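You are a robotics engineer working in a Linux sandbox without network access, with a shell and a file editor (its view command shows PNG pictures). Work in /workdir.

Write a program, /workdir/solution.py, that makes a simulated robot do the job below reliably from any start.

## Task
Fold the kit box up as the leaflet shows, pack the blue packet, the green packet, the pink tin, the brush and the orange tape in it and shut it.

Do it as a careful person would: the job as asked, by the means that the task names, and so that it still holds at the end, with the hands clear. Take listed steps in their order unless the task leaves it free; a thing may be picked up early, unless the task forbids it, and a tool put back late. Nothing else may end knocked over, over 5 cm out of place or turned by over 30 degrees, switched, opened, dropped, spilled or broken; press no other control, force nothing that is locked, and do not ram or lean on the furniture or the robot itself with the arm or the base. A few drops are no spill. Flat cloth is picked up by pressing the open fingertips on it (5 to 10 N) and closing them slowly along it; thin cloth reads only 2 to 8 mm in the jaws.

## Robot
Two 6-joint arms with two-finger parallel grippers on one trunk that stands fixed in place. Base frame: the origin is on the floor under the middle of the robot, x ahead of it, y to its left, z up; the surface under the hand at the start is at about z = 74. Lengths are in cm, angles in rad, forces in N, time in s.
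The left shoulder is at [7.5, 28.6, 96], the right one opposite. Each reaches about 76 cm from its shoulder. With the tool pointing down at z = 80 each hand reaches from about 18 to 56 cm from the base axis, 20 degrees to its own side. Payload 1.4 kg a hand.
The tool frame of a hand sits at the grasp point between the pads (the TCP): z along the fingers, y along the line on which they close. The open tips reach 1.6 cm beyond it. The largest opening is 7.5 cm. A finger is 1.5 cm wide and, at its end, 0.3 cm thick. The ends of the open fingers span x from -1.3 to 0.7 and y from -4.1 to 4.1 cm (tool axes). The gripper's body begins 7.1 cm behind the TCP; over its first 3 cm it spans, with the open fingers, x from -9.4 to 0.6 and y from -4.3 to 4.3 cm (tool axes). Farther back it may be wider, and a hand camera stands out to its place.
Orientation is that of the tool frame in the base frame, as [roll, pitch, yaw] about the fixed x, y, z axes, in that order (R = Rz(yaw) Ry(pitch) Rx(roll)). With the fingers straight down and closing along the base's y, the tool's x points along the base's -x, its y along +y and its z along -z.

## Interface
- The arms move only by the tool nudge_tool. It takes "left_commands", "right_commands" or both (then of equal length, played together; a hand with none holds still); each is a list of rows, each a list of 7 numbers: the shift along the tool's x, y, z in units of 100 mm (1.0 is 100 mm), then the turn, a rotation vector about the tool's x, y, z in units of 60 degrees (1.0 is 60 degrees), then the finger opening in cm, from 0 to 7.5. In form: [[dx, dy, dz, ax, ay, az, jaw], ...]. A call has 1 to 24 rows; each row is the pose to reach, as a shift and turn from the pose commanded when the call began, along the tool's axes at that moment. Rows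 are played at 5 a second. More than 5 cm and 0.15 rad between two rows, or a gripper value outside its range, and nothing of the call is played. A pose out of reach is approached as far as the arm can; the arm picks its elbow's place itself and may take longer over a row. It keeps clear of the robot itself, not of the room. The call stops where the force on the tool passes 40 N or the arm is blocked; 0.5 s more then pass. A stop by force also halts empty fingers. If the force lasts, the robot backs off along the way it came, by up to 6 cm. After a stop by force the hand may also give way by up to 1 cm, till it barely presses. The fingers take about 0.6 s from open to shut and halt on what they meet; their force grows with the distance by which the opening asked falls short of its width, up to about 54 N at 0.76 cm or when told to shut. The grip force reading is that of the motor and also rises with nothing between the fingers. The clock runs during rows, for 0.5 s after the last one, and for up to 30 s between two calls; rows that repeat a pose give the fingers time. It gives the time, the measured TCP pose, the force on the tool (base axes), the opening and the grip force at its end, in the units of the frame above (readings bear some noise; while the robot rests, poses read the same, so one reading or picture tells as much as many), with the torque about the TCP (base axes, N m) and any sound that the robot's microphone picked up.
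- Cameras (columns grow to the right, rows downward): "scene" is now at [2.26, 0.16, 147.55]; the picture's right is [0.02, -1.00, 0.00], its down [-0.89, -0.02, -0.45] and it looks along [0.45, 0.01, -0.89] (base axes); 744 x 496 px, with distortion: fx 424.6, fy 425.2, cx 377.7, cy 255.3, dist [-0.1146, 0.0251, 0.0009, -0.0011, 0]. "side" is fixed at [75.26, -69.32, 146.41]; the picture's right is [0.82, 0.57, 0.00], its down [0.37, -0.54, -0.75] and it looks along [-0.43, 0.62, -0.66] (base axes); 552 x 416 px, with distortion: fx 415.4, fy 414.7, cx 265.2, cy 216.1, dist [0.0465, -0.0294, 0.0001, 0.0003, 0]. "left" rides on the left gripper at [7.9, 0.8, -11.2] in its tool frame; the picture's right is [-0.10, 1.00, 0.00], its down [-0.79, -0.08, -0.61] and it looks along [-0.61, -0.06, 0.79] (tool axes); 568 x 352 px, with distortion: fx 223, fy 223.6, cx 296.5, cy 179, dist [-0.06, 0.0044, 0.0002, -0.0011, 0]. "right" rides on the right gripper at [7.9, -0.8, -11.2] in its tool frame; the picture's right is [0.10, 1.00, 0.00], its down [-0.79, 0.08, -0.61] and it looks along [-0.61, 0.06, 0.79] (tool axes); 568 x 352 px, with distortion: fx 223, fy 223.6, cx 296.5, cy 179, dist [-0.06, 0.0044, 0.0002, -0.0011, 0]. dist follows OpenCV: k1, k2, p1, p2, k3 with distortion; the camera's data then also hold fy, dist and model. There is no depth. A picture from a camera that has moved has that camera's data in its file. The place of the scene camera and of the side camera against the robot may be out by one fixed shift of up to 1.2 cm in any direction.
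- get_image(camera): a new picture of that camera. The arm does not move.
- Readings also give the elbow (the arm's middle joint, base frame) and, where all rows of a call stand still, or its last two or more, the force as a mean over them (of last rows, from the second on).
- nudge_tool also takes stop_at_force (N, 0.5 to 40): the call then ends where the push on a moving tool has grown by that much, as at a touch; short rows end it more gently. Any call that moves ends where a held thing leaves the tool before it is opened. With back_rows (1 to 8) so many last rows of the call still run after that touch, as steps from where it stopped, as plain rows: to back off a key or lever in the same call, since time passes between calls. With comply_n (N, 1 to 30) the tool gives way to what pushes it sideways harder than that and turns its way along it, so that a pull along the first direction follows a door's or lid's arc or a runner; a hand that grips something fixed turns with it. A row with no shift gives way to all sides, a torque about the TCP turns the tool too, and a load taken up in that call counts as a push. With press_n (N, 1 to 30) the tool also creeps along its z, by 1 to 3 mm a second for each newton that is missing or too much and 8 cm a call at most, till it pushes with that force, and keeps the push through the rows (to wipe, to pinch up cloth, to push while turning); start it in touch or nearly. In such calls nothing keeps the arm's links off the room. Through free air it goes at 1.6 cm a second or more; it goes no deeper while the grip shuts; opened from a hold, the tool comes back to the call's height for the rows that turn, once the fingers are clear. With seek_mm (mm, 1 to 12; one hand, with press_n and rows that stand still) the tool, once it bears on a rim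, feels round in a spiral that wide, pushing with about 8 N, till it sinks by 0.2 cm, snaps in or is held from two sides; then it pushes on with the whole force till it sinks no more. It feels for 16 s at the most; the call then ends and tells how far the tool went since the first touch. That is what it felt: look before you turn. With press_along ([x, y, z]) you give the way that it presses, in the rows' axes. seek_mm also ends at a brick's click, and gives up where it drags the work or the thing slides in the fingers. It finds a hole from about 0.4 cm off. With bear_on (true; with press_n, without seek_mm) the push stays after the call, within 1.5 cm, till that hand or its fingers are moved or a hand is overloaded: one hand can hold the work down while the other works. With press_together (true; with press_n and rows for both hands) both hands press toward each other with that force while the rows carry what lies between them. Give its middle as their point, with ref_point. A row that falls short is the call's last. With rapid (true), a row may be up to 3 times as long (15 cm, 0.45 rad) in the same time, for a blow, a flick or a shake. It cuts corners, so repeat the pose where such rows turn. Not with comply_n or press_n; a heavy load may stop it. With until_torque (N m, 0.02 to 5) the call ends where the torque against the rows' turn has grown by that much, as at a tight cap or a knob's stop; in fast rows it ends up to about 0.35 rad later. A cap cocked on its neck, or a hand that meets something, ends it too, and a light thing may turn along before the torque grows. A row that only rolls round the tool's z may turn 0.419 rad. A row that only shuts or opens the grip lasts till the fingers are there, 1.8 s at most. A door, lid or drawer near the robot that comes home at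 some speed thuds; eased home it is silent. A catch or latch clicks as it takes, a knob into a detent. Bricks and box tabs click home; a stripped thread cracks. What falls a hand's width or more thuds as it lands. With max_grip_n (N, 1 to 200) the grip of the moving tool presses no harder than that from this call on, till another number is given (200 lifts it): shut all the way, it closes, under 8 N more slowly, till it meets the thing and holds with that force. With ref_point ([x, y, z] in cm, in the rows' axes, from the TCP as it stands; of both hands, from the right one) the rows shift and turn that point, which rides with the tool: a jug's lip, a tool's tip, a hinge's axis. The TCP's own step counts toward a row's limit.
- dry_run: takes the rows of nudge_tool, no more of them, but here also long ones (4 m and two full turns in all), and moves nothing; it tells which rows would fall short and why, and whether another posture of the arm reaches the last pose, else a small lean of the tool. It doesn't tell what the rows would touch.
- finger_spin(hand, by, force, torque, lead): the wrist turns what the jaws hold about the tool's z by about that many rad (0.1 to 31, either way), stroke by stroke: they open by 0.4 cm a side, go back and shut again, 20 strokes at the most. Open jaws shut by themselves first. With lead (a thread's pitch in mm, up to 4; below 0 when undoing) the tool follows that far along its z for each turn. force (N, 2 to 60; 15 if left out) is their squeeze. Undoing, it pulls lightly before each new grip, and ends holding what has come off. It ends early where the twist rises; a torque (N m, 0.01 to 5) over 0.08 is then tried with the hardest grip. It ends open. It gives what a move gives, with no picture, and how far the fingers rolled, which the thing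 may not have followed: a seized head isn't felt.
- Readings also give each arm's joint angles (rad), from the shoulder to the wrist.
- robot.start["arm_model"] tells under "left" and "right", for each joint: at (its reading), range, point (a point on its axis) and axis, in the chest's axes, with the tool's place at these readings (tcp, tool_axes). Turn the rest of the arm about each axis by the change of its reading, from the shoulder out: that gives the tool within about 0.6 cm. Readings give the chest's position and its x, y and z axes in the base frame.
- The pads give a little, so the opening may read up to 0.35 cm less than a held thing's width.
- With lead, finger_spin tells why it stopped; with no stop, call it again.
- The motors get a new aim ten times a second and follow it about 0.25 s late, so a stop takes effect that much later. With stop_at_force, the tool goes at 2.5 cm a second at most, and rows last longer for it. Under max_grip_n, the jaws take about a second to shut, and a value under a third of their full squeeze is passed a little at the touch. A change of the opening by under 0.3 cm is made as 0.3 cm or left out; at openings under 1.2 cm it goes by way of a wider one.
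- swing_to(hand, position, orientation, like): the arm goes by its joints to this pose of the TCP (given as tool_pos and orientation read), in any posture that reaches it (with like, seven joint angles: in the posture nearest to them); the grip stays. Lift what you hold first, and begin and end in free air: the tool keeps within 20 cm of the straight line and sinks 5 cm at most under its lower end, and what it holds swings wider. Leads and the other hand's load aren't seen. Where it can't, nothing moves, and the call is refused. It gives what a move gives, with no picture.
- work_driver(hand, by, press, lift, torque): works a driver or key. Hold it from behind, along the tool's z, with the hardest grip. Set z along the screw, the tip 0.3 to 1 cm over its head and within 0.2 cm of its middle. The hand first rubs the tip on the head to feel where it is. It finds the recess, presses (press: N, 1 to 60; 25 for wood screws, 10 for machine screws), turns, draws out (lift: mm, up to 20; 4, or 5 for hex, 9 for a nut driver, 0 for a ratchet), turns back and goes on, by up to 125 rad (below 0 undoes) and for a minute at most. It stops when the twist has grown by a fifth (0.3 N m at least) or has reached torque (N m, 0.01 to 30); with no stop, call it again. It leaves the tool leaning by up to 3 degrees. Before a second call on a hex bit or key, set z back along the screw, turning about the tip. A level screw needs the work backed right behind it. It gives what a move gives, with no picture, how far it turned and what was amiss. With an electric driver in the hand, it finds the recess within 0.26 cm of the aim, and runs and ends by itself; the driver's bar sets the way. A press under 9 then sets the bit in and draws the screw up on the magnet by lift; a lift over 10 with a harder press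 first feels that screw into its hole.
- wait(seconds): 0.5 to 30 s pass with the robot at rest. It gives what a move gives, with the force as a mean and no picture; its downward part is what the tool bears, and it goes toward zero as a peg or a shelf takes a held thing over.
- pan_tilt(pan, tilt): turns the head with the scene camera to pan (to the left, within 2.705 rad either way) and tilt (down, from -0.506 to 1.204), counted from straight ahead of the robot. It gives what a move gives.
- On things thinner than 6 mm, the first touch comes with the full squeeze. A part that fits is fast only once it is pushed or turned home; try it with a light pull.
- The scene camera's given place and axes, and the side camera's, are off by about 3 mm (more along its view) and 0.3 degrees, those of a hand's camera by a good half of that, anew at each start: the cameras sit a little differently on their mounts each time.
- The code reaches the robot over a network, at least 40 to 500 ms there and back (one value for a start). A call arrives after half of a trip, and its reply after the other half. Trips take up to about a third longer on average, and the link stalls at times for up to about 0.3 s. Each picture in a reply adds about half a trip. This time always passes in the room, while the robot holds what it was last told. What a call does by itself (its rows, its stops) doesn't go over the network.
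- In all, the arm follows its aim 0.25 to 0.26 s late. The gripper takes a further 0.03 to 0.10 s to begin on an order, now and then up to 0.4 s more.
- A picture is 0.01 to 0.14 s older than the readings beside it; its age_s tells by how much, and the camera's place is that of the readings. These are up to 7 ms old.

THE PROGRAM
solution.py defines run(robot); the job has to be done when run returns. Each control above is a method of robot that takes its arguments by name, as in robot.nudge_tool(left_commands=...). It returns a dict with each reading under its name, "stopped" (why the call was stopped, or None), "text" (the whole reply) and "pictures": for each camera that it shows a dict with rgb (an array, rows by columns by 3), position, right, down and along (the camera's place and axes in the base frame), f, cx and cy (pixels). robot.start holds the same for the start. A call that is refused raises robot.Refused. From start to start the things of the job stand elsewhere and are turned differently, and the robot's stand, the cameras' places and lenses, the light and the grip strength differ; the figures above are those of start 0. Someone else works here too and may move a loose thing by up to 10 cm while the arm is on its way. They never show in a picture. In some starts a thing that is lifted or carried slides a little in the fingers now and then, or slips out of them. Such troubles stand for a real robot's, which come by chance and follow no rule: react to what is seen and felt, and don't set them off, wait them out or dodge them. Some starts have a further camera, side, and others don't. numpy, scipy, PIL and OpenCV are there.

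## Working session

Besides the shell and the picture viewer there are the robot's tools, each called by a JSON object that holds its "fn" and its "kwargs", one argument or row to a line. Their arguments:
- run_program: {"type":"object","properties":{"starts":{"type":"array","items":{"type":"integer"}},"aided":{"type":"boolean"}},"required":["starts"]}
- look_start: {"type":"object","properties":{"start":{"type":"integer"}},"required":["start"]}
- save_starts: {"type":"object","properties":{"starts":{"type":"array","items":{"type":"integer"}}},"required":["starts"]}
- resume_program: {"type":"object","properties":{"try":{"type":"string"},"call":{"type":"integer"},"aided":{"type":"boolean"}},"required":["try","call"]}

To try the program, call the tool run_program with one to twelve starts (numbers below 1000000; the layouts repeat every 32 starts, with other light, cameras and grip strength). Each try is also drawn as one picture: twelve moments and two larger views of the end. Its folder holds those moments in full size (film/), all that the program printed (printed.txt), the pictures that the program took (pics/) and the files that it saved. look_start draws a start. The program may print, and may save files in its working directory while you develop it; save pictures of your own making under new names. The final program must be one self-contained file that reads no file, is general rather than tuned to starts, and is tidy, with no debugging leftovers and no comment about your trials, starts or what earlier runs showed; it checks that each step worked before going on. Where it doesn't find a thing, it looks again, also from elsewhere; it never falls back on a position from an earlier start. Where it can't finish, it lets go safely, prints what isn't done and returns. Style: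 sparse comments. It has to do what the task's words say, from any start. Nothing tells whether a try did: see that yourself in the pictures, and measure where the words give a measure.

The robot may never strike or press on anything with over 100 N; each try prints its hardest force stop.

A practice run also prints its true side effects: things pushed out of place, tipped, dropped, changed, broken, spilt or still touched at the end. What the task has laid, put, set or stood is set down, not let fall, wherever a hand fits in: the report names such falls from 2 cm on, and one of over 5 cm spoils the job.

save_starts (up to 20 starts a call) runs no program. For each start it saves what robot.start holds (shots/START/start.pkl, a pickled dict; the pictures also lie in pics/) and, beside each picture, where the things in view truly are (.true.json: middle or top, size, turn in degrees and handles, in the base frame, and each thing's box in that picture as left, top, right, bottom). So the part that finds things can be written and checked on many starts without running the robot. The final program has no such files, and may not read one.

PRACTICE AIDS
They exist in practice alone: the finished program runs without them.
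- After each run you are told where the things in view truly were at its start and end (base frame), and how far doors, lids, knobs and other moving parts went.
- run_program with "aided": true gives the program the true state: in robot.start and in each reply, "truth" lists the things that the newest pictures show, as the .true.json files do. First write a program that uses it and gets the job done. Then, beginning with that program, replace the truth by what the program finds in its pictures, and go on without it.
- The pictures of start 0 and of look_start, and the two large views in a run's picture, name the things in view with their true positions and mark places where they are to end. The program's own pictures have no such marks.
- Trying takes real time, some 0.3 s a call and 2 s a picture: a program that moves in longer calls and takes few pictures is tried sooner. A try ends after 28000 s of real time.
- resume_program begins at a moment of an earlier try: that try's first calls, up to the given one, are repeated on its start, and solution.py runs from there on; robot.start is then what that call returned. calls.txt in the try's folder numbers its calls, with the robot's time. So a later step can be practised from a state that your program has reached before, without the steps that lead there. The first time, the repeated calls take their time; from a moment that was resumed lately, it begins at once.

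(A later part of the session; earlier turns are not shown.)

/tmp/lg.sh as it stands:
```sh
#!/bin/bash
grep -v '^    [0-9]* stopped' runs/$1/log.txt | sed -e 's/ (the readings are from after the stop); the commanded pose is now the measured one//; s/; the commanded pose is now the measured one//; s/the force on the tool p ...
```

```bash
cd /workdir; cat src/i_pack.py src/j_shut.py
```

```text
# ---------------------------------------------------------------- packing

SLOTS = {'blue packet': (-5, 3.9), 'green packet': (5.25, 3.9), 'pink tin': (3.6, -3), 'brush': (.25, 3.9), 'orange tape': (-3.6, -3)}


def across(name, yaw, rock, roll):
    """Tool orientations that close across an item, and the fingertips' offsets from the middle of its foot."""
    turn, rock, roll = grid(np.arange(0, 360, 15 if ITEMS[name][0] == ITEMS[name][1] else 180), rock, roll)
    R = spin(EZ, yaw + turn * DEG) @ spin(EY, rock * DEG) @ spin(EX, roll * DEG) @ frame(-EZ, EX)
    low = .3 + .65 * abs(R[:, 2, 0]) + ITEMS[name][1] / 2 * abs(R[:, 2, 1])
    return R, along(low, EZ) + .6 * R[:, :, 2] * vec(1, 1, 0), rock, roll


def pick_stroke(name, pose, rock):
    R, offset, rock, roll = across(name, pose[2], [rock], (-10, 0, 10))
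    tip, jaw = vec(*pose[:2], TABLE) + offset, min(7.5, ITEMS[name][1] + 2.6)
    above = tip + along(8.5 - offset[:, 2], EZ) - 3 * R[:, :, 2] * vec(1, 1, 0)
    keys = [key(above, R, jaw), key(tip + 2.5 * EZ, R, jaw), key(tip + along(1.3 * abs(R[:, 2, 1]), EZ), R, jaw), key(tip, R, ITEMS[name][1])]
    return Stroke(keys + [key(above, R, ITEMS[name][1])], abs(roll) / 6 + abs(rock - 8) / 25)


def place_stroke(name, held, hand=0):
    R, offset, rock, roll = across(name, np.pi / 2, held + vec(-10, 0, 10), [0])
    tip, jaw = vec(*SLOTS[name], CARD) + offset, ITEMS[name][1] + .9
    above = tip + along(8.5 - offset[:, 2], EZ)
    keys = [key(above, R, jaw), key(tip + 2.5 * EZ, R, jaw), key(tip, R, jaw, -1.5 * EZ), key(above, R, jaw)]
    return Stroke(keys, abs(rock - held) / 8, hand)


def drag_stroke(start, ends, cost):
    """The shut fingers press on an item and draw it along."""
    tools = leanings(60, 15, 8)
    i, j = (a.astype(int) for a in grid(range(len(tools)), range(len(ends))))
    R, pull = tools[i], unit(ends[j] - start)
    offset = along(1.8 + .65 * abs(R[:, 2, 0]), EZ)
    start, end, force = start + offset, ends[j] + offset, 2 * pull - 4.5 * EZ
    keys = [key(start + 6 * EZ - 4 * R[:, :, 2] * vec(1, 1, 0), R), key(start + .8 * EZ, R), key(start, R, 0, -4.5 * EZ), key(end, R, 0, force)]
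    return Stroke(keys + [key(end, R), key(end + 6 * EZ, R)], cost[j] + 2 * (1 + R[:, 2, 2]))


class Packer(Folder):
    """Puts the items into the open box."""

    def footprint(self, name):
        return self.box.local(self.room.top(name, self.room.items[name]))

    def packed(self, name):
        if name not in self.contents():
            return False
        u, v = self.footprint(name).T[:2]
        return abs(u).max() < 8.9 and -6.4 < v.min() and v.max() < 8.7

    def spot_with_hand(self, names):
        self.room.items.update({name: pose for name, pose in self.room.spot(self.views[1], self.box, self.random).items() if name in names})

    def seek(self, name):
        """Look for an item with the head, and then with the hands."""
        self.room.items.pop(name, None)
        self.review()
        for x, y in zip(*grid((36, 52), (38, -38, 10, -10))):
            if name in self.room.items:
                return
            arm = self.arms['left' if y > 0 else 'right']
            self.viewpoint(arm, vec(x, y, TABLE + 20))
            self.glance(arm.name, 3)
            self.spot_with_hand(set(ITEMS) - set(self.room.items))
        if name not in self.room.items:
            raise Trouble(f'the {name} is not found')

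    def sight(self, plan, name):
        """Go above an item and look at it from there; gives how far it is from where it was."""
        self.begin(plan)
        was = self.room.items.pop(name)
        self.look(plan.hand)
        self.spot_with_hand([name])
        if name not in self.room.items:
            self.room.items[name] = was
            raise Trouble(f'the {name} is not under the hand')
        pose = self.room.items[name]
        pose[2] = was[2] + wrap(pose[2] - was[2], np.pi) * (ITEMS[name][0] > ITEMS[name][1])
        return norm((pose - was) * vec(1, 1, 6))

    def drag(self, name):
        """Draw an item to where it is easy to take, or to its place if it lies in the box."""
        start = vec(*self.room.items[name][:2], TABLE)
        if name in self.contents():
            ends, cost = self.box.world(vec(*SLOTS[name], 0))[None], np.zeros(1)
        else:
            way, far = grid(np.arange(16) * np.pi / 8, (5, 9, 14, 19))
            ends = start + along(far * np.cos(way), EX) + along(far * np.sin(way), EY)
            things = np.vstack([self.box.world(self.box.rims()), self.room.loose([name])])[:, :2]
            gaps = norm(np.linspace(start, ends, 5)[1:, :, None, :2] - things).min(-1) - ITEMS[name][0] / 2
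            reach = np.hypot(ends[:, 0] - 6, abs(ends[:, 1]) - 30)
            cost = (np.exp(1 - gaps / 1.5).clip(0, 9).sum(0) + np.exp((reach - 48) / 7) + np.exp((28 - reach) / 3) + far / 20
                    + 99 * (self.room.rim_gap(ends) < 6))
            ends, cost = ends[np.argsort(cost)[:5]], np.sort(cost)[:5]
        plan = self.choose(drag_stroke(start, ends, cost), self.obstacles([name]))
        if plan.margin < -.6:
            raise Trouble(f'the {name} is out of reach')
        if self.sight(plan, name) < 4:
            shift = vec(*self.room.items[name][:2], TABLE) - start
            self.move(plan.arm, [key(tip + shift, *rest) for tip, *rest in plan.keys], step=1.5)
            self.seek(name)
        self.log('drag', plan, name, self.room.items[name])

    def carry(self, name, pick, rock):
        arm, width = pick.arm, ITEMS[name][1]
        keys = pick_stroke(name, self.room.items[name], rock).keys(pick.index)
        self.move(arm, keys[:3], step=1.5)
        held = self.grip(arm, 0, 18, hold=5)
        del self.room.items[name]
        if abs(held - width) > .9:
            raise Trouble(f'missed the {name}')
        self.room.handled.add(name)
        self.room.stowed.discard(name)
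        self.move(arm, [key(*k[:2]) for k in keys[3:]], step=1.5)
        place = self.plan(place_stroke(name, rock), others=self.arms[OTHER[arm.name]].balls(), hands=[arm.name])
        self.park(self.arms[OTHER[arm.name]], place.balls())
        self.travel(arm, key(*place.keys[0][:2]), 4., .1)
        self.glance(arm.name)
        keys = self.again(place, place_stroke(name, rock))
        self.move(arm, [key(tip, R, 0, force) for tip, R, jaw, force, moment in keys[:3]], step=1.2)
        self.log('carry', pick, name, rock, place.margin, held, arm.width, self.box.local(arm.pose()[0]))
        if abs(arm.width - width) > .9:
            raise Trouble(f'lost the {name}')
        self.grip(arm, keys[3][2], hold=4)
        self.room.stowed.add(name)
        self.move(arm, keys[3:], step=1.5)
        self.room.items[name] = vec(*self.box.world(vec(*SLOTS[name], 0))[:2], self.box.pose[2] + np.pi / 2)
        self.look(arm.name)
        self.spot_with_hand([name])

    def pack(self, name):
        def step():
            if name not in self.room.items or self.failures:
                self.seek(name)
            if self.packed(name):
                return
            options = []
            for hand, rock in [(hand, rock) for hand in HANDS for rock in (-12, 0, 12, 24, 34)]:
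                pick = self.choose(pick_stroke(name, self.room.items[name], rock), self.obstacles([name]), hands=[hand])
                if pick.margin > -.2:
                    place = self.choose(place_stroke(name, rock).moved(*placement(self.box.pose)), self.obstacles([name]), hands=[hand])
                    options.append((pick.score + min(place.score, 30 - place.margin), place.margin, pick, rock))
            if not options:
                return self.drag(name)
            score, margin, pick, rock = min(options, key=lambda option: option[0])
            if margin < -.3:
                pose = self.box.pose
                self.suit(place_stroke(name, rock, pick.arm.side * np.sign(np.cos(pose[2]))))
                if self.box.pose is not pose:
                    return
            if self.sight(pick, name) < 2:
                self.carry(name, pick, rock)
            self.log('packed', None, name, self.box.local(vec(*self.room.items[name][:2], 0))[:2])
        self.persist('packing the ' + name, lambda: self.packed(name), step, 9)

    def pack_all(self):
        for name in list(ITEMS) * 2:
            self.pack(name)

# ---------------------------------------------------------------- shutting

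class Job(Packer):
    """Raises the lid and shuts it, its flap tucked in behind the front wall."""

    def slope(self):
        return self.box.angle['back'] + self.box.angle['lid']

    def lift_lid(self, clasp, hand):
        plan = self.plan(lift_stroke(self.box), family('back'), clasp.arm.balls(), [hand])
        plan, keys = self.bring(plan, lambda: lift_stroke(self.box))
        self.move(plan.arm, keys[:2])
        if self.grip(plan.arm, 0, 10, hold=4) < .08:
            raise Trouble('missed the wing')
        self.move(plan.arm, keys[2:8])
        self.move(plan.arm, keys[8:], max_grip_n=200)
        self.expect('back', self.box.angle['back'] + 9, 9)
        self.expect('lid', self.box.angle['lid'] + 4, 6)
        self.look(hand)
        self.log('lifted', plan)

    def raise_lid(self):
        lid, wall, ajar = family('back'), family('front') + EARS[2:], Box(self.box.pose)
        ajar.angle.update(back=max(15., self.box.angle['back']), lid=self.box.angle['lid'])
        self.suit(lift_stroke(self.box), push_stroke(ajar), clasp_stroke(ajar))
        push, clasp = self.partners(lambda: push_stroke(ajar), lid, lambda: clasp_stroke(ajar), wall, True)
        clasp, holding = self.approach(lambda: clasp_stroke(self.box), wall, clasp, push.balls()[:1], [clasp.hand])
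        self.move(clasp.arm, holding[:2])
        if self.grip(clasp.arm, 0) < .08:
            raise Trouble('missed the front wall')
        self.move(clasp.arm, holding[2:4])
        for attempt in range(3):
            if lid_end(self.box)[2] < 3.5:
                self.lift_lid(clasp, push.hand)
        if lid_end(self.box)[2] < 3:
            raise Trouble('the lid lies flat')
        push, keys = self.bring(self.plan(push_stroke(self.box), lid, clasp.balls(), [push.hand], True), lambda: push_stroke(self.box))
        holding = self.again(clasp, clasp_stroke(self.box))
        self.move(push.arm, keys[:3])
        self.move(push.arm, keys[3:9])
        self.move(clasp.arm, holding[2:3])
        self.move(clasp.arm, [key(holding[2][0] + .6 * placement(self.box.pose)[0][:, 1], holding[2][1], 2.1), holding[8]], step=1.)
        self.move(push.arm, keys[9:10])
        self.move(clasp.arm, holding[10:])
        self.move(push.arm, keys[10:11])
        self.room.items = {}
        self.expect('back', 89, 2)
        self.expect('lid', 57, 6)
        self.look(clasp.hand)
        self.log('over', push)
        if self.slope() < 130:
            raise Trouble('the lid has fallen back')
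        self.cap(clasp.arm, push.arm, keys[11:])

    def cap(self, arm, other, away=()):
        start, flap, v = self.slope() - 88, self.box.angle['flap'], placement(self.box.pose)[0][:, 1]

        def make():
            return cap_stroke(start, flap)

        there = other.balls()
        cap = self.choose(make().moved(*placement(self.box.pose)), None, [there] * 3 + [there + 99] * 9, [arm.name], True)
        self.last = cap
        self.travel(arm, cap.keys[0])
        self.move(arm, cap.keys[1:3], step=1.)
        if away:
            self.move(other, away)
        prop = self.plan(prop_stroke(), NAMES, cap.balls(), [other.name])
        self.travel(other, prop.keys[0])
        self.expect('lid', max(start + 2, 64), 3)
        self.glance(other.name)
        self.log('took', cap)
        propping = self.again(prop, prop_stroke())
        self.move(other, propping[:4], step=1.)
        self.box.pose[:2] += (self.box.local(other.pose()[0])[1] - 9.7) * v[:2]
        keys, bias = self.again(cap, make()), np.zeros(3)
        for i in range(3, 8):
            bias = self.settle(arm, keys[i], bias, vec(3, 3, 1))
            self.log('cap', prop, i, bias, self.box.local(arm.pose()[0])[1:], self.box.local(keys[i][0])[1:])
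        self.move(arm, keys[8:11], step=1.)
        self.move(arm, keys[11:])
        self.move(other, propping[4:])
        self.expect('back', 87, 2)
        self.expect('lid', 88, 10)
        self.expect('flap', 80, 20)
        self.look(arm.name)
        self.log('shut', None)

    def shut(self):
        def step():
            if self.box.angle['back'] < 25:
                for name in EARS[:2]:
                    self.fold_ear(name, 77)
            self.release()
            self.doubt.update(dict.fromkeys(WINGS + EARS, FIXED))
            if self.slope() < 130:
                return self.raise_lid()
            cap = cap_stroke(self.slope() - 88, self.box.angle['flap'])
            self.suit(cap, prop_stroke())
            plan = self.plan(cap)
            self.park(self.arms[OTHER[plan.hand]], plan.balls())
            self.cap(plan.arm, self.arms[OTHER[plan.hand]])
        self.persist('shutting the lid', lambda: self.slope() > 174, step, 4, ['back', 'lid', 'flap'])
```

```bash
cd /workdir; cat src/d_room.py src/f_eyes.py
```

```text
# ---------------------------------------------------------------- the table and what is on it

# length, width, height of the coloured part, tone
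ITEMS = {'blue packet': (8., 4.5, 1.8, (-.3, .45)), 'green packet': (6.5, 4., 1.8, (-.26, -1.)), 'pink tin': (4.6, 4.6, .5, (.6, .3)),
         'brush': (8., 3., 1.8, (.12, -.2)), 'orange tape': (5., 5., 1.8, (.52, -.6))}
CELL, LEVEL = .25, TABLE + .9
CHART = np.stack(np.meshgrid(np.arange(10, 112, CELL), np.arange(-76, 76, CELL), 0., indexing='ij'), -1)[:, :, 0]
SHEET, SLOPE = (42.5, 31.5), 75 * DEG                    # the leaflet on its stand


def disc(radius):
    return cv2.getStructuringElement(cv2.MORPH_ELLIPSE, (2 * int(radius / CELL) + 1,) * 2)


def opened(chart, radius):
    return cv2.morphologyEx(np.float32(chart), cv2.MORPH_OPEN, disc(radius))


def closed(chart, radius):
    return cv2.morphologyEx(np.float32(chart), cv2.MORPH_CLOSE, disc(radius))


def on_sheet(across, up):
    return along(across, EY) + along(up, vec(np.cos(SLOPE), 0, np.sin(SLOPE)))


def placed(points, poses):
    return points @ np.swapaxes(spin(EZ, poses[..., 2]), -1, -2) + (poses * vec(1, 1, 0) + TABLE * EZ)[..., None, :]


def charted(view, points):
    """The cells of the chart, as pixels, in front of which a view shows the points."""
    shadow = view.C + along((view.C[2] - LEVEL) / np.maximum(view.C[2] - points[..., 2], 1), points - view.C)
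    return (shadow - CHART[0, 0])[..., 1::-1] / CELL


def girth(name, grow=0.):
    """Points round an item's foot."""
    length, width = ITEMS[name][:2]
    round_ = along(np.cos(np.arange(24) * np.pi / 12), EX) + along(np.sin(np.arange(24) * np.pi / 12), EY)
    return (round_ if length == width else round_ / abs(round_).max(1)[:, None]) * (vec(length, width, 0) / 2 + grow)


class Room:
    """The table's edges, the leaflet's pose and those of the items, as last seen."""

    def __init__(self):
        self.near, self.far, self.right, self.left = -99., 199., -199., 199.
        self.leaflet, self.items, self.handled, self.stowed = None, {}, set(), set()
        self.bare = np.zeros(CHART.shape[:2], np.uint8)

    def survey(self, view, random):
        self.bare |= opened(view.likeness(CHART + TABLE * EZ, 1) > .3, 1.) > 0
        count, labels, stats = cv2.connectedComponentsWithStats(self.bare)[:3]
        top = CHART[(stats[:, 4] > 1500)[labels] & (labels > 0)]
        if len(top) < 8000:
            return False
        (self.near, self.right, _), (self.far, self.left, _) = np.percentile(top, (.05, 99.95), axis=0)

        w, (across, up) = SHEET[0] / 2, grid(np.linspace(-1, 1, 15), (.4, 1.2, 3, 7, 12, 18))
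        edge, rise = grid((-1, 1), np.arange(1, 14))
        paper = np.vstack([on_sheet(across * (w - .5), up), on_sheet(edge * (w - 1.3), rise)])
        around = np.vstack([on_sheet(across * w, 0) - along(up / 4 + .3, EX), on_sheet(edge * (w + .7), rise)])

        def score(poses):
            seen = view.likeness(placed(paper, poses), 1)
            beside = view.likeness(placed(around, poses), 1)
            return beside.clip(-.3).sum(1) - np.maximum(seen, 3 * seen).sum(1) - 999 * (poses[:, 0] > self.far - 10)

        crowd = random.uniform((self.near + 20, self.right + w, -.4), (self.far - 10, self.left - w, .4), (1500, 3))
        pose, best = search(score, crowd, vec(1.5, 2, .06), random, 9)
        self.best = best
        if best > 150:
            self.leaflet = pose
        return self.leaflet is not None

    def evidence(self, view, box):
        """For each item a chart of what speaks for it (1) and against it (-1)."""
        pixels = view.pixels(CHART + LEVEL * EZ)
        tone, light, free = pick(view.tone, pixels), pick(view.maps, pixels)[..., 2], pick(np.float32(~view.robot), pixels) > .9

        def behind(shapes):
            mask = np.zeros(light.shape, np.uint8)
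            for corners in shapes:
                cv2.fillConvexPoly(mask, cv2.convexHull(np.round(charted(view, corners)).astype(np.int32)), 1)
            return cv2.dilate(mask, disc(.4)) > 0

        R, t = stacked_frames(box.pose, box.angles())
        panels = [panel.corners @ R.T + t for panel, R, t in zip(PANELS.values(), R[0], t[0])]
        free &= ~behind([np.maximum(corners, (0, -999, TABLE + 2.5)) for corners in panels if corners[:, 2].max() > TABLE + 3])
        x, y = CHART[..., 0], CHART[..., 1]
        around = behind([placed(on_sheet(*grid(vec(-.5, .5) * SHEET[0], (0, SHEET[1]))), self.leaflet)])
        around |= (x < self.near - 4) | (x > self.far) | (y < self.right) | (y > self.left)
        tones = np.vstack([[item[3] for item in ITEMS.values()], TONES * vec(1, 1.2, 1)[:, None]])
        off = dict(zip([*ITEMS, 'grey', 'card', 'table'], norm(tone - tones[:, None, None].astype(np.float32))))
        grey, brush = off.pop('grey'), off.pop('brush')
        signs = {name: np.clip((np.min([v for n, v in off.items() if n != name], 0) - off[name]) / .15, -1, 1) for name in off}
        coloured = np.max([signs[name] for name in ITEMS if name in signs], 0) > 0
        bare = free & (off['table'] < .15)
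        dark = np.median(light[bare]) - light if bare.any() else 0 * light
        ground = opened(light, .4)
        sunken = (closed(ground, 1.8) - ground) * ('brush' in self.handled)
        signs = {name: signs[name] * np.clip((grey - .08) / .12, 0, 1) for name in ITEMS if name in signs}
        signs = {name: np.maximum(sign, 2 * closed(sign > .1, 2.2) - 1) for name, sign in signs.items()}
        signs['brush'] = np.where(behind(panels), (sunken - .2) / .1, np.minimum((off['table'] - .19) / .07, (dark - .1) / .1)).clip(-1, 1)
        signs['brush'][(closed(coloured, 1.) > 0) | (x < self.near) | ('brush' in self.stowed) & ~behind(panels[:1])] = -1
        return {name: smooth(np.where(around, -1, sign) * free, 1.) for name, sign in signs.items()}

    def spot(self, view, box, random):
        """The poses of the items that a view shows well enough, on the table or on the card."""
        found = {}; self.misfit = {}; self.maps = self.evidence(view, box)
        for name, signs in self.maps.items():
            height = ITEMS[name][2]
            points = np.array([[girth(name, grow) + z * EZ for z in (1.8 - height, 1.8)] for grow in (-1, -.45, .45, .9)])

            def marks(poses):
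                seen = pick(signs, charted(view, placed(points.reshape(-1, 3), poses))).reshape(-1, *points.shape[:-1]).min(2)
                return seen[:, :2].mean((1, 2)), -seen[:, 2:].mean((1, 2))

            peaks, crowd = smooth(signs, 4) - smooth(signs, 12) / 2, []
            for k in range(4):
                i, j = np.unravel_index(peaks.argmax(), peaks.shape)
                crowd.append(CHART[i, j] + random.normal(size=(60, 3)) * vec(.8, .8, 3))
                peaks[max(i - 16, 0):i + 16, max(j - 16, 0):j + 16] = -9
            pose = search(lambda poses: np.average(marks(poses), 0, (3, 2)), np.vstack(crowd), vec(.5, .5, .15), random, 8)[0]
            self.misfit[name] = np.ravel(marks(pose[None])), pose
            inside, outside = marks(pose[None])
            if inside > .12 and outside > .35 and inside + outside > 1.05:
                found[name] = pose
        return found

    def gap(self, balls):
        """The gap between covered arms and the leaflet or the wall beside the table."""
        gaps = self.left + 1 - balls[..., 1]
        if self.leaflet is not None:
            R, t = placement(self.leaflet)
            x, y, z = np.moveaxis((balls - t) @ R, -1, 0)
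            beyond = np.stack([z * np.cos(SLOPE) - x * np.sin(SLOPE), abs(y) - SHEET[0] / 2, z - SHEET[1]], -1)
            gaps = np.minimum(gaps, norm(beyond.clip(0)) + np.minimum(beyond.max(-1), 0))
        return (gaps - RADII).min(-1) - .5

    def footing(self, tip, R, jaw, force):
        """How well the table bears fingertips that press down, or feel their way along it."""
        inside = tip[..., 0] - self.near - 1.5 - abs(R[..., 0, 1]) * jaw / 2
        return np.where((force[..., 2] < -2.5) & (tip[..., 2] < TABLE + 2.5), 2 * inside, 9).min(-1)

    def rim_gap(self, points):
        """How far points are inside the table's edges and in front of the leaflet."""
        R, t = placement(self.leaflet)
        (x, y), (ahead, aside) = points.T[:2], ((points - t) @ R).T[:2]
        return np.minimum.reduce([x - self.near, self.left - y, y - self.right, np.maximum(-ahead, abs(aside) - SHEET[0] / 2)])

    def top(self, name, pose):
        return placed(np.vstack([girth(name), 0 * EZ]) + 1.8 * EZ, pose)

    def loose(self, skip=()):
        return np.vstack([self.top(name, pose) for name, pose in self.items.items() if name not in skip] + [np.zeros((0, 3))])

    def poise(self, rims, pose, contents):
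        """How much nearer to the table's edge the box could safely lie."""
        return min(rims[:, 0].mean() - 6, pose[0] - (9 if contents else 6)) - self.near

    def fit(self, rims, contents):
        """How much room the box has to spare, on the table and among the things."""
        low, loose = rims[rims[:, 2] < TABLE + 2.5][::2, :2], self.loose(contents)[:, :2]
        return min(self.rim_gap(np.maximum(rims, (self.near + 9, -999, 0))).min() - 1.5, norm(low[:, None] - loose).min(initial=9) - .8)

# ---------------------------------------------------------------- watching the box

MOUNT = np.r_[[.13] * 3, [.17 * DEG] * 3]
UNKNOWN = np.r_[[DEG] * 6, [.6] * 3, [.3 * DEG] * 3, [2 * DEG] * 6, MOUNT, [2 * DEG] * 6, MOUNT]
UNSTEADY = np.r_[vec(.1, .1, .1, .3, .3, .3) * DEG, MOUNT / 6]
GROUPS = [['side+'], ['side-'], ['front', 'top', 'inner'], ['back', 'lid'], ['wing+'], ['wing-'], ['flap']] + [[n] for n in NAMES if 'ear' in n]
FIXED = .1                                               # the doubt, in degrees, about a crease that cannot move


def least(name):
    return -50 if 'ear' in name else -10 if name in ('back', 'lid') else -2


class Eyes(Rig):
    """Keeps the box's pose and angles, and the errors of the cameras and joints, fitted to the pictures."""

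    def __init__(self, robot):
        super().__init__(robot)
        self.tally = {camera: np.zeros((160, 160)) for camera in CAMERAS}
        self.error, self.spread = np.zeros(36), np.diag(UNKNOWN ** 2)
        self.doubt, self.pressed = dict.fromkeys(PANELS, FIXED), set()

    def view(self, camera, reply=None):
        reply = reply or self.robot.get_image(camera=camera)
        picture, self.clicked = reply['pictures'][camera], self.clicked or 'click' in reply.get('text', '')
        return View(camera, picture, self.arms, self.tally[camera], self.error.reshape(3, 12)[CAMERAS.index(camera)])

    def expect(self, name, angle, doubt=15.):
        self.box.angle[name], self.doubt[name] = angle, doubt

    def probes(self, view):
        """Points that should look like card (1) or not (-1), on the panels whose angles are sure."""
        sure = ~KIN[[self.doubt[name] > (3 if name in ('back', 'lid') else 8) for name in NAMES]].any(0)
        outline = Outline(view, self.box.pose, self.box.angles(), np.flatnonzero(sure[OWNER])[::2])
        point, normal, free = outline.point[0], outline.normal[0], outline.free[0]
        points = [point[~free][::2]] + [point[free] + k * normal[free] for k in (-.3, -1.2, .3, 1.2)]
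        return np.vstack(points), np.repeat((.6, 1, 1, -1, -1), [len(p) for p in points])

    def locate(self, views, shift):
        """Search for the box's pose within about so many cm; gives how well the best one fits."""
        probes = [(view, self.box.local(points), signs) for view in views for points, signs in [self.probes(view)]]
        spread, old = shift * vec(1, 1, .04), self.box.pose

        def score(poses):
            return sum(view.likeness(placed(points, poses), 0) @ signs for view, points, signs in probes) - dot(*[(poses - old) / spread] * 2)

        crowd = old + spread * self.random.normal(size=(int(150 * shift), 3))
        self.box.pose, best = search(score, np.vstack([old, crowd]), spread * .8 / shift ** .5, self.random)
        return best

    def align(self, view):
        """A first guess of the errors of a hand that is not calibrated yet."""
        (points, signs), own = self.probes(view), np.repeat(CAMERAS, 12) == view.camera
        root = np.linalg.cholesky(self.spread[own][:, own])

        def score(draws):
            twist = draws @ (view.twists @ root).T
            return view.likeness((points - view.C - twist[:, None, :3]) @ rotv(twist[:, 3:]) + view.C, 0) @ signs - dot(draws, draws) / 2

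        return own * np.tile(root @ search(score, self.random.normal(size=(600, 12)), .5, self.random, 8)[0], 3)

    def scan(self, views, group, expected):
        """Try other angles for a group of creases; gives how far that changed them."""
        index, doubt = [NAMES.index(name) for name in group], np.array([self.doubt[name] for name in group])
        old, chosen = self.box.angles(), np.flatnonzero(KIN[index[0]][OWNER])[::2]
        low, high = least(group[0]), 112

        def score(values):
            angles = np.repeat(old, len(values), 0)
            angles[:, index] = values
            far = dot(*[(values - expected[index]) / np.maximum(doubt, 4)] * 2)
            return (sum(Outline(view, self.box.pose, angles, chosen).support(2 if view.arm else 1) for view in views)
                    - 4 * np.log(1 + far / 2) - 99 * ((values < low) | (values > high)).any(1))

        if len(group) == 1:
            crowd, rounds = np.arange(low, high, 3.)[:, None], 1
        else:
            draws = self.random.normal(size=(300 if doubt.max() > 5 else 60, len(group)))
            draws[::2] *= 2.5
            crowd, rounds = np.clip(expected[index] + np.maximum(doubt, 3) * draws, low, high), 3
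        best = search(score, np.vstack([old[0, index], crowd]), 3., self.random, rounds)[0]
        self.box.angle.update(zip(group, best))
        return abs(best - old[0, index]).max()

    def refine(self, views, angles, guess):
        """Fit everything to the edges; also gives the share of the box's contour that is seen where it should be."""
        n, noise = len(NAMES), np.zeros(12 * len(views))
        x, mean = np.r_[self.box.pose, guess, self.box.angles()[0], noise], np.r_[self.box.pose, self.error, angles, noise]
        doubt = np.maximum(list(self.doubt.values()), np.minimum(abs(self.box.angles()[0] - angles), 10))
        known = np.diag(np.r_[.7, .7, .03, UNKNOWN, doubt, np.tile(UNSTEADY, len(views))] ** -2.)
        known[3:39, 3:39] = np.linalg.inv(self.spread)
        for reach in (5, 4, 3, 2):
            angles, rows = x[None, 39:39 + n], []
            R, t = (a[0] for a in stacked_frames(x[:3], angles))
            axes, creases = turned(R, [p.axis for p in PANELS.values()]), turned(R, [p.crease for p in PANELS.values()]) + t
            for k, view in enumerate(views):
                lasting, passing = 3 + 12 * CAMERAS.index(view.camera) + np.arange(12), 39 + n + 12 * k + np.arange(12)
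                view.place(x[lasting] + x[passing])
                outline = Outline(view, x[:3], angles)
                (offset, clarity), point, normal = outline.offsets(reach + 2 * bool(view.arm)), outline.point[0], outline.normal[0]
                J, contour = np.zeros((len(point), len(x))), outline.free[0] & ~HINGED
                J[:, :3] = np.c_[normal[:, :2], cross(point - vec(*x[:2], 0), normal)[:, 2]]
                J[:, lasting] = J[:, passing] = -np.c_[normal, cross(point - view.C, normal)] @ view.twists
                J[:, 40:39 + n] = (dot(cross(axes, point[:, None] - creases), normal[:, None]) * KIN.T[OWNER])[:, 1:] * DEG
                sigma = np.hypot(outline.scale[0], np.where(contour, .06, .13))
                rows.append((J / sigma[:, None], offset / sigma, clarity, contour))
            J, offset, clarity, contour = (np.concatenate(a) for a in zip(*rows))
            step = np.zeros(len(x))
            for width in np.maximum(reach / vec(1.5, 2.5, 3.5), 1.2):
                weight = .4 * np.clip(clarity, 0, 1.5) * (clarity > .15) / (1 + ((offset - J @ step) / width) ** 2) ** 2
                total = known + J.T @ (J * weight[:, None])
                step = np.linalg.solve(total, J.T @ (weight * offset) - known @ (x - mean))
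            x = x + step
        seen = contour & (abs(clarity) > .3)
        return x, np.linalg.inv(total), ((clarity > .3) & (abs(offset - J @ step) < 2))[seen].sum() / (seen.sum() + 5)

    def fit(self, views, shift, learn=False):
        """Update the box, and if wanted the errors, from pictures; gives whether they agree with the result."""
        pose, angles, guess = self.box.pose, self.box.angles()[0], self.error
        self.locate(views[:1] if learn else views, shift)
        for view in views[1:] if learn else ():
            guess = guess + self.align(view)
        free = [name for name in NAMES if self.doubt[name] > FIXED]
        for again in range(3):
            groups = [[name for name in group if name in free] for group in GROUPS]
            change = max([self.scan(views, group, angles) for group in groups if group], default=0)
            if again and change < 7:
                break
            x, spread, self.share = self.refine(views, angles, guess)
            self.box.pose = x[:3]
            self.box.angle.update({name: x[39 + NAMES.index(name)] for name in free})
        if self.share < .6:
            self.box.pose, self.box.angle = pose, dict(zip(NAMES, angles))
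            return False
        for name in free:
            i = 39 + NAMES.index(name)
            self.expect(name, np.clip(x[i], least(name), 115), spread[i, i] ** .5 + FIXED)
        if learn:
            self.error, self.spread = x[3:39], spread[3:39, 3:39]
            for arm, error in zip(self.arms.values(), self.error.reshape(3, 12)[1:, :6]):
                arm.way, arm.offset = arm.way + error - arm.offset, error
        return True

    def glance(self, hand=None, shift=1.5, learn=False):
        """Look with the head and a hand; gives whether the box was made out."""
        self.doubt = {name: np.hypot(doubt, 1.5 * (doubt > FIXED)) for name, doubt in self.doubt.items()}
        self.views = [self.view(camera) for camera in ('scene', hand) if camera]
        if not (self.fit(self.views, shift, learn) or self.fit(self.views, 7, learn)):
            return False
        self.room.items.update(self.room.spot(self.views[0], self.box, self.random))
        return True

    def look(self, hand=None, shift=1.5):
        if not self.glance(hand, shift):
            raise Trouble('the box is not seen where it should be')

    def viewpoint(self, arm, target, tilt=.3, roll=0.):
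        """Take a hand to about the target, its camera looking outward from there."""
        shoulder = vec(6, 30 * arm.side, target[2])
        out, (back, up, share) = unit(target - shoulder), grid((0, 3, 6, 10, 15), (0, 3, 7), (1, .5))
        R = rotv(cross(out, EZ) * tilt) @ spin(EZ, roll * share * arm.side) @ frame(-EZ, -out)
        stroke = Stroke([key(target - along(back, out) + along(up, EZ), R, 3.)], (back + up) / 4 - share)
        self.begin(self.choose(stroke, self.obstacles(), hands=[arm.name]))

    def stand_back(self):
        for arm in sorted(self.arms.values(), key=lambda arm: -arm.planned()[0][2]):
            self.park(arm)

    def review(self):
        """Look from wherever it takes to make out the box again."""
        self.stand_back()
        if self.glance(shift=6):
            return
        self.doubt = {name: 20. if doubt > FIXED else doubt for name, doubt in self.doubt.items()}
        for arm in self.arms.values():
            self.viewpoint(arm, vec(self.box.pose[0] - 6, self.box.pose[1] + 10 * arm.side, TABLE + 18))
            if self.glance(arm.name, 4):
                return

    def find_blank(self):
        self.room.survey(self.view('scene', self.robot.start), self.random)
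        self.stand_back()
        for pan, tilt in ((0, 1.07), (0, .9), (.3, 1.07), (-.3, 1.07)):
            self.robot.pan_tilt(pan=pan, tilt=tilt)
            view, guesses = self.view('scene'), []
            for x, y, yaw in zip(*grid([43], (-12, 12), (0, np.pi))):
                self.box = Box((x, y, yaw))
                guesses.append((self.locate([view], 9), tuple(self.box.pose)))
            self.box = Box(max(guesses)[1])
            if self.room.survey(view, self.random) and self.glance(learn=True):
                return
        raise Trouble('the blank and the leaflet are not found')

    def calibrate(self):
        """Both hands look at the flat blank from several sides, which shows the errors of their joints."""
        for arm in self.arms.values():
            good = 0
            for x, y, z, tilt, roll in ((-4, 16, 16, .2, 0), (-6, 13, 12, .3, 1.1), (6, 14, 14, .6, -.9), (-8, 18, 10, 0, -.5),
                                        (-10, -3, 12, .3, .6), (-2, 3, 11, .5, -.4), (-8, 8, 18, .1, .3), (0, 10, 15, .3, -.2)):
                if good < 6:
                    self.viewpoint(arm, self.box.world(8 * EY) + vec(x, y * arm.side, z), tilt, roll)
                    good += self.glance(arm.name, learn=True)
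            if good < 3:
                raise Trouble(f'the {arm.name} camera does not make out the blank')
```

```bash
cd /workdir; cat src/x_aid.py src/x_main.py; cat /tmp/full.py; cat /tmp/sub.py
```

```text
import pickle, os, glob, time
np.set_printoptions(precision=1, suppress=True, linewidth=200)
import builtins
def print(*a):
    with open('log.txt', 'a') as f: builtins.print(*a, file=f)
TRUE = {'front': 'front wall', 'top': 'wall top', 'inner': 'inner wall', 'back': 'back wall', 'lid': 'lid', 'flap': 'lid flap'}
for _t, _w in (('+', 'right'), ('-', 'left')):
    TRUE.update({'side' + _t: _w + ' side', 'front ear' + _t: _w + ' front ear', 'back ear' + _t: _w + ' back ear', 'wing' + _t: _w + ' lid wing'})
SHORT = {n: ''.join(w[0] for w in n.split())+(n[-1] if n[-1] in '+-' else n[1:3]) for n in TRUE}


SEEN = {}


class Spy:
    def __init__(s, robot):
        s.r, s.start, s.Refused, s.n, s.T, s.clock, s.fresh = robot, robot.start, robot.Refused, 0, {}, robot.start['clock'], {}
        s.take(robot.start)

    def take(s, r):
        s.clock = r.get('clock', s.clock)
        s.P = (getattr(s, 'P', None) if 'P' in s.__dict__ else [])[-3:] + [(c, {**{k: v for k, v in p.items() if k != 'rgb'}, 'n': s.n}) for c, p in (r.get('pictures') or {}).items()]
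        for t in r.get('truth', []): s.T[t['name']] = t; s.fresh[t['name']] = s.n

    def __getattr__(s, name):
        def call(**k):
            r = getattr(s.r, name)(**k); s.n += 1; s.take(r)
            if name == 'nudge_tool':
                s.reply = r
                odd = [l for l in r['text'].split('\n') if not l.startswith(('left_', 'right_', 'chest', 'head', 'clock', 'truth', 'stops so far')) and 'joints allow' not in l and l]
                if odd: print('   ', s.n, ' / '.join(odd)[:400])
            return r
        return call

    def pics(s, n): return dict(s.P[-n:])

    def angles(s):
        A = {n: s.T['kit box ' + w]['now'] for n, w in TRUE.items() if 'kit box ' + w in s.T}
        if 'lid' in A and 'centre' in s.T['kit box lid'] and s.fresh['kit box lid'] >= s.fresh.get('kit box back wall', -1) and s.T['kit box lid']['centre'][2] > 75:
            p = Box(s.pose()).local(vec(*s.T['kit box lid']['centre'])); l = A['lid'] * DEG
            A['back'] = (np.arctan2(p[2] - .15, p[1] - 9.15) - np.arctan2(8.68 * np.sin(l), 5.05 + 8.68 * np.cos(l))) / DEG
        return A

    def pose(s):
        b = s.T['kit box']; return vec(*b['centre'][:2], b['yaw'] * DEG)


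class Dev:
    def log(self, what, plan, *more):
        if what in ("up", "stroke", "again", "rock", "tuck"): T = self.robot.angles(); return print(self.robot.n, what, *[round(float(m), 2) if isinstance(m, float) else m for m in more], "f%.0f t%.1f s%.1f" % (T["front"], T["top"], T["top"] + T["inner"]) if "top" in T and "inner" in T and "front" in T else "")
        T, E = self.robot.angles(), dict(self.box.angle)
        if not T: T = E
        for X in (T, E):
            if 'top' in X and 'inner' in X: X['inner'] += X['top']
        new = [n for n, a in T.items() if n in E and (abs(a - SEEN.get(n, (0, 0))[0]) > 2.5 or abs(E[n] - SEEN.get(n, (0, 0))[1]) > 4)]
        A = ' '.join('%s %.0f%s%.0f' % (SHORT[n], E[n], '/' if self.robot.n - self.robot.fresh.get('kit box ' + TRUE[n], 0) < 4 else '~', T[n]) for n in new)
        SEEN.update({n: (T[n], E[n]) for n in new})
        p = self.box.pose / vec(1, 1, DEG); e = p - self.robot.pose() / vec(1, 1, DEG) if 'kit box' in self.robot.T else 0 * p; e[2] = wrap(e[2], 360)
        print('%d %.0fs' % (self.robot.n, self.robot.clock), what, plan and '%s m%.1f' % (plan.hand[0], plan.margin), *[round(float(m), 2) if isinstance(m, float) else m for m in more],
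              '|', p.round(), e if abs(e / (1, 1, 4)).max() > .3 else '', 'sh%.2f' % self.share if self.share < .8 else '', A)

    def play(self, arm, aims, jaws, *more, **options):
        try:
            return super().play(arm, aims, jaws, *more, **options)
        finally:
            r = self.robot.reply; F = np.array(r[arm.name + '_contact_force'])
            if norm(F) > 15 or norm(arm.force[:3]) > 10:
                with open('forces.txt', 'a') as f: builtins.print(self.robot.n, arm.name[0], 'plan', arm.force[:3], 'read', F, 'felt', arm.felt(), 'q', arm.q, 'tip', arm.pose()[0], 'z', arm.pose()[1][:, 2], 'w %.1f' % arm.width, r['stopped'] or '', file=f)

    def glance(self, hand=None, shift=1.5, learn=False):
        D = dict(arms={h: dict(a.__dict__) for h, a in self.arms.items()}, prior=(self.box.pose.copy(), dict(self.box.angle)), doubt=dict(self.doubt), shift=shift, learn=learn,
                 error=self.error, spread=self.spread, room={k: v for k, v in self.room.__dict__.items() if k not in ('bare', 'maps')})
        ok = super().glance(hand, shift, learn)
        D.update(pics=self.robot.pics(len(self.views)), T=dict(self.robot.T), fresh=dict(self.robot.fresh), fit=(self.box.pose.copy(), dict(self.box.angle), self.share, ok), items=dict(self.room.items))
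        if not ok: print('   not seen', self.robot.n, '%.2f' % self.share)
        pickle.dump(D, open('look%04d.pkl' % self.robot.n, 'wb'))
        return ok

    def checkpoint(self, label):
        state = {k: v for k, v in self.__dict__.items() if k not in ('robot', 'arms', 'box', 'room', 'last', 'failures', 'views', 'cramped')}
        D = dict(state=state, arms={h: a.__dict__ for h, a in self.arms.items()}, box=self.box.__dict__, room={k: v for k, v in self.room.__dict__.items() if k != 'maps'}, T=self.robot.T, n=self.robot.n, label=label,
                 start={k: v for k, v in self.robot.start.items() if k != 'pictures'})
        self.note(self.robot.wait(seconds=.5)); D['n'] = self.robot.n; D['clock'] = self.robot.clock; D['tip'] = self.arms['left'].q.copy()
        if not os.environ.get('MOCK'): pickle.dump(D, open('/workdir/ck/%s_%s.pkl' % (os.path.basename(os.getcwd()), label), 'wb'))
        print('checkpoint', label, 'call', self.robot.n)


def resumed(Job, robot):
    spy = Spy(robot)
    if robot.start['clock'] < 1: return Job(spy), None
    for f in sorted(glob.glob('/workdir/ck/*.pkl'))[::-1]:
        D = pickle.load(open(f, 'rb'))
        if abs(D['clock'] - robot.start['clock']) < .06 and abs(np.array(robot.start['left_joint angles'])[JOINTS] - D['tip']).max() < .01:
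            spy.start = D['start']; job = Job(spy); job.__dict__.update(D['state']); job.box = Box(vec(0, 0, 0)); job.box.__dict__.update(D['box']); job.room.__dict__.update(D['room'])
            for h in HANDS: job.arms[h].__dict__.update(D['arms'][h])
            job.clicked |= D['state'].get('tucked', False); spy.T = {**D['T'], **spy.T}; spy.fresh = dict.fromkeys(spy.T, 0); spy.n = D['n']; print('resumed', f)
            return job, D['label']
    raise RuntimeError('no checkpoint %s' % robot.start['clock'])





def at_look(Job, robot, run, n, pressed=(), tucked=False):
    spy = Spy(robot); C = pickle.load(open('/workdir/ck/%s_cal.pkl' % run, 'rb')); D = pickle.load(open('/workdir/runs/%s/look%04d.pkl' % (run, n), 'rb'))
    spy.start = C['start']; job = Job(spy); job.__dict__.update(C['state']); job.room.__dict__.update(C['room']); job.room.__dict__.update(D['room']); job.room.items = dict(D['items'])
    job.box = Box(D['fit'][0]); job.box.angle = dict(D['fit'][1]); job.doubt = {k: min(v, 4.) for k, v in D['doubt'].items()}; job.pressed, job.clicked = set(pressed), tucked
    for h in HANDS: job.arms[h].__dict__.update(D['arms'][h])
    spy.T = {**D['T'], **spy.T}; spy.fresh = dict.fromkeys(spy.T, 0); spy.n = n
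    return job


class Trial(Dev, Job):
    pass


def run(robot):
    job, at = resumed(Trial, robot)
    def cal():
        job.find_blank(); job.calibrate(); r = job.room
        job.log('cal', None, vec(r.near, r.far, r.right, r.left), r.leaflet / vec(1, 1, DEG), {n[:5]: round(float(norm(p[:2] - job.robot.T[n]['centre'][:2])), 1) if n in job.robot.T else 0 for n, p in r.items.items()})
    steps = [('cal', cal)] + job.fold_up() + [('pack', job.pack_all), ('shut', job.shut)]
    first = [n for n, f in steps].index(at) + 1 if at else 0
    for n, f in steps[first:]:
        try: f()
        except Exception:
            import traceback; print(traceback.format_exc()[-900:]); return
        job.checkpoint(n)
    job.stand_back(); print('cpu %.0f' % time.process_time())
import sys,time,pickle; sys.path.insert(0,'/workdir'); sys.path.insert(0,'/tmp')
_t=open('/tmp/ev.py').read().replace("'a_base b_reach c_arm d_box d_view d_room e_rig f_eyes'","'a_base b_reach c_arm d_box d_view d_room e_rig f_eyes g_strokes h_fold i_pack j_shut'").replace('job=Eyes(','job=Job(')
exec(_t)
def state(run,n,s=27):
    D=look(run,n); job=Job(Fake(cam.start(s))); job.box=Box(D['fit'][0]); job.box.angle=dict(D['fit'][1]); job.room.__dict__.update(D['room']); job.room.items=dict(D['items']); job.error,job.spread=D['error'],D['spread']
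    for h in HANDS: job.arms[h].__dict__.update(D['arms'][h])
    job.log=lambda *a: None
    return job,D
def sub(path, old, new, count=1):
    s = open(path).read()
    assert old in s, (path, old)
    open(path, 'w').write(s.replace(old, new, count))
H, G, B, M, E, D, C = ['/workdir/src/' + f for f in ('h_fold.py', 'g_strokes.py', 'b_reach.py', 'x_main.py', 'e_rig.py', 'd_box.py', 'c_arm.py')]
```

```bash
cd /workdir; /tmp/lg.sh 109_start63 150 | head -42; ls runs/109_start63 | grep -v look | head; ls runs/109_start63/film
```

```text
42 68s cal None [29 99 -46.8 69.5] [74.1 15 6.7] {'blue ': 0.5, 'green': 0.2, 'pink ': 0.3, 'orang': 0.3, 'brush': 0.1} | [49 2 -1.] 
checkpoint cal call 43
57 108s pinch l m2.0 side- [26.] [5.2 17.3 4.7 17.7] | [49 2 -1.] s- 10/10
68 129s roll l m0.1 side- [120.] 0.15 | [49 2 -0.] s- 60/60
78 146s slide l m4.2 [49.2 2.2 -0 ] [39.2 5.2 -0.4] | [40 5 -23.] 
92 187s pinch r m0.3 side+ [42.] [5.5 17.6 3.7 0.1] | [40 5 -23.] s+ 3/3
folding the side+: the right arm stopped in row 13 (right hand): the arm was blocked (hand on something outside)
104 210s review None | [40 5 -23.] 
folding the side+: the right arm stopped in row 13 (right hand): the arm was blocked (hand on something outside)
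116 237s review None | [39 5 -24.] 
126 256s slide l m3.4 [39.4 5.3 -0.4] [37.4 2.3 -0.4] | [38 3 -23.] 
141 298s pinch r m0.2 side+ [32.] [5.5 17.1 3.7 0.1] | [38 2 -23.] 
154 330s pinch r m0.5 side+ [37.] [5 17 4.7 17.2] | [38 2 -23.] s+ 16/15
167 358s pinch r m0.5 side+ [37.] [4.8 17.5 4.5 17.6] | [38 2 -22.] s+ 22/23
178 380s roll r m1.4 side+ [151.] 0.37 | [39 3 -25.] s+ 78/77 fe+ 0/-5 be+ 0/-5
checkpoint sides call 179
192 412s flatten r m2.4 side+ | [39 3 -25.] s+ 87/87 fe+ -36/-37 be+ -35/-40
206 442s flatten l m3.9 side- | [39 3 -25.] be+ -35/-36 s- 82/82 fe- -30/-32 be- -29/-29
checkpoint flat call 207
222 482s pinch r m1.2 inner [32.] [5.9 17.2 4.6 4.2] | [39 2 -25.] top 8/0 inn 9/11
235 513s pinch r m1.2 inner [32.] [5.9 17.5 4.5 14.1] | [39 2 -25.] top 15/0 inn 20/19
245 531s slide r m6.7 [38.8 1.9 -0.4] [38.8 4.9 -0.3] | [39 5 -18.] 
257 559s slide l m6.0 [38.7 4.8 -0.3] [36.7 1.8 -0.2] | [37 2 -10.] 
 272 heard: thud, thud
274 604s ear l m2.0 back ear+ [170.] 0.34 | [37 2 -6.] be+ 80/81
288 635s slide r m3.6 [36.6 2.1 -0.1] [36.6 2.1 -0.4] | [37 2 -22.] 
302 668s ear l m2.8 back ear- [170.] 0.19 | [36 2 -22.] be- 88/90
318 709s ear r m1.6 front ear+ [150.] 0.19 | [36 2 -23.] fe+ 79/78
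331 735s slide r m2.8 [36.5 2.2 -0.4] [42.5 5.2 -0.4] | [42 5 -23.] 
347 774s ear r m2.5 front ear- [100.] 0.19 | [43 5 -23.] fe- 52/51
357 804s ear r m4.0 front ear- [170.] 0.19 | [42 5 -23.] fe- 90/89
checkpoint ears call 358
373 840s slide l m5.3 [42.5 5.2 -0.4] [38.5 2.2 -0.1] | [39 2 -7.] fe+ 72/78
rolling the front wall over: the right arm stopped in row 4 (right hand): 40 N
392 879s review None | [39 2 -7.] top 5/0 fe+ 77/78
409 917s raise r m0.3 | [39 3 -6.] fro 39/46 top 44/-0 inn 58/52
417 tuck 0.0 [-3.1 -8.4 4.3] 1.61 60.4 f90 t22.1 s142.7
418 rock 0.93 f90 t44.3 s169.1
rolling the front wall over: the right arm stopped in row 15 (right hand): the arm was blocked
430 962s review None | [39 3 -6.] fro 43/48 top 58/29 inn 105/102 fe+ 78/84
444 tuck -0.5 [-3.1 -8.9 1 ] 0.81 59.7 f90 t58.3 s179.4
445 stroke 0.84 [-1.8 -9.3 1 ] 19.57 f90 t60.0 s179.6
calls.txt
film
film.png
forces.txt
log.txt
pics
printed.txt
solution.py
00_0s.png
01_1618s.png
02_1758s.png
03_1856s.png
04_1924s.png
05_1971s.png
06_2023s.png
07_2056s.png
08_2085s.png
09_2102s.png
10_2126s.png
11_2150s.png
```

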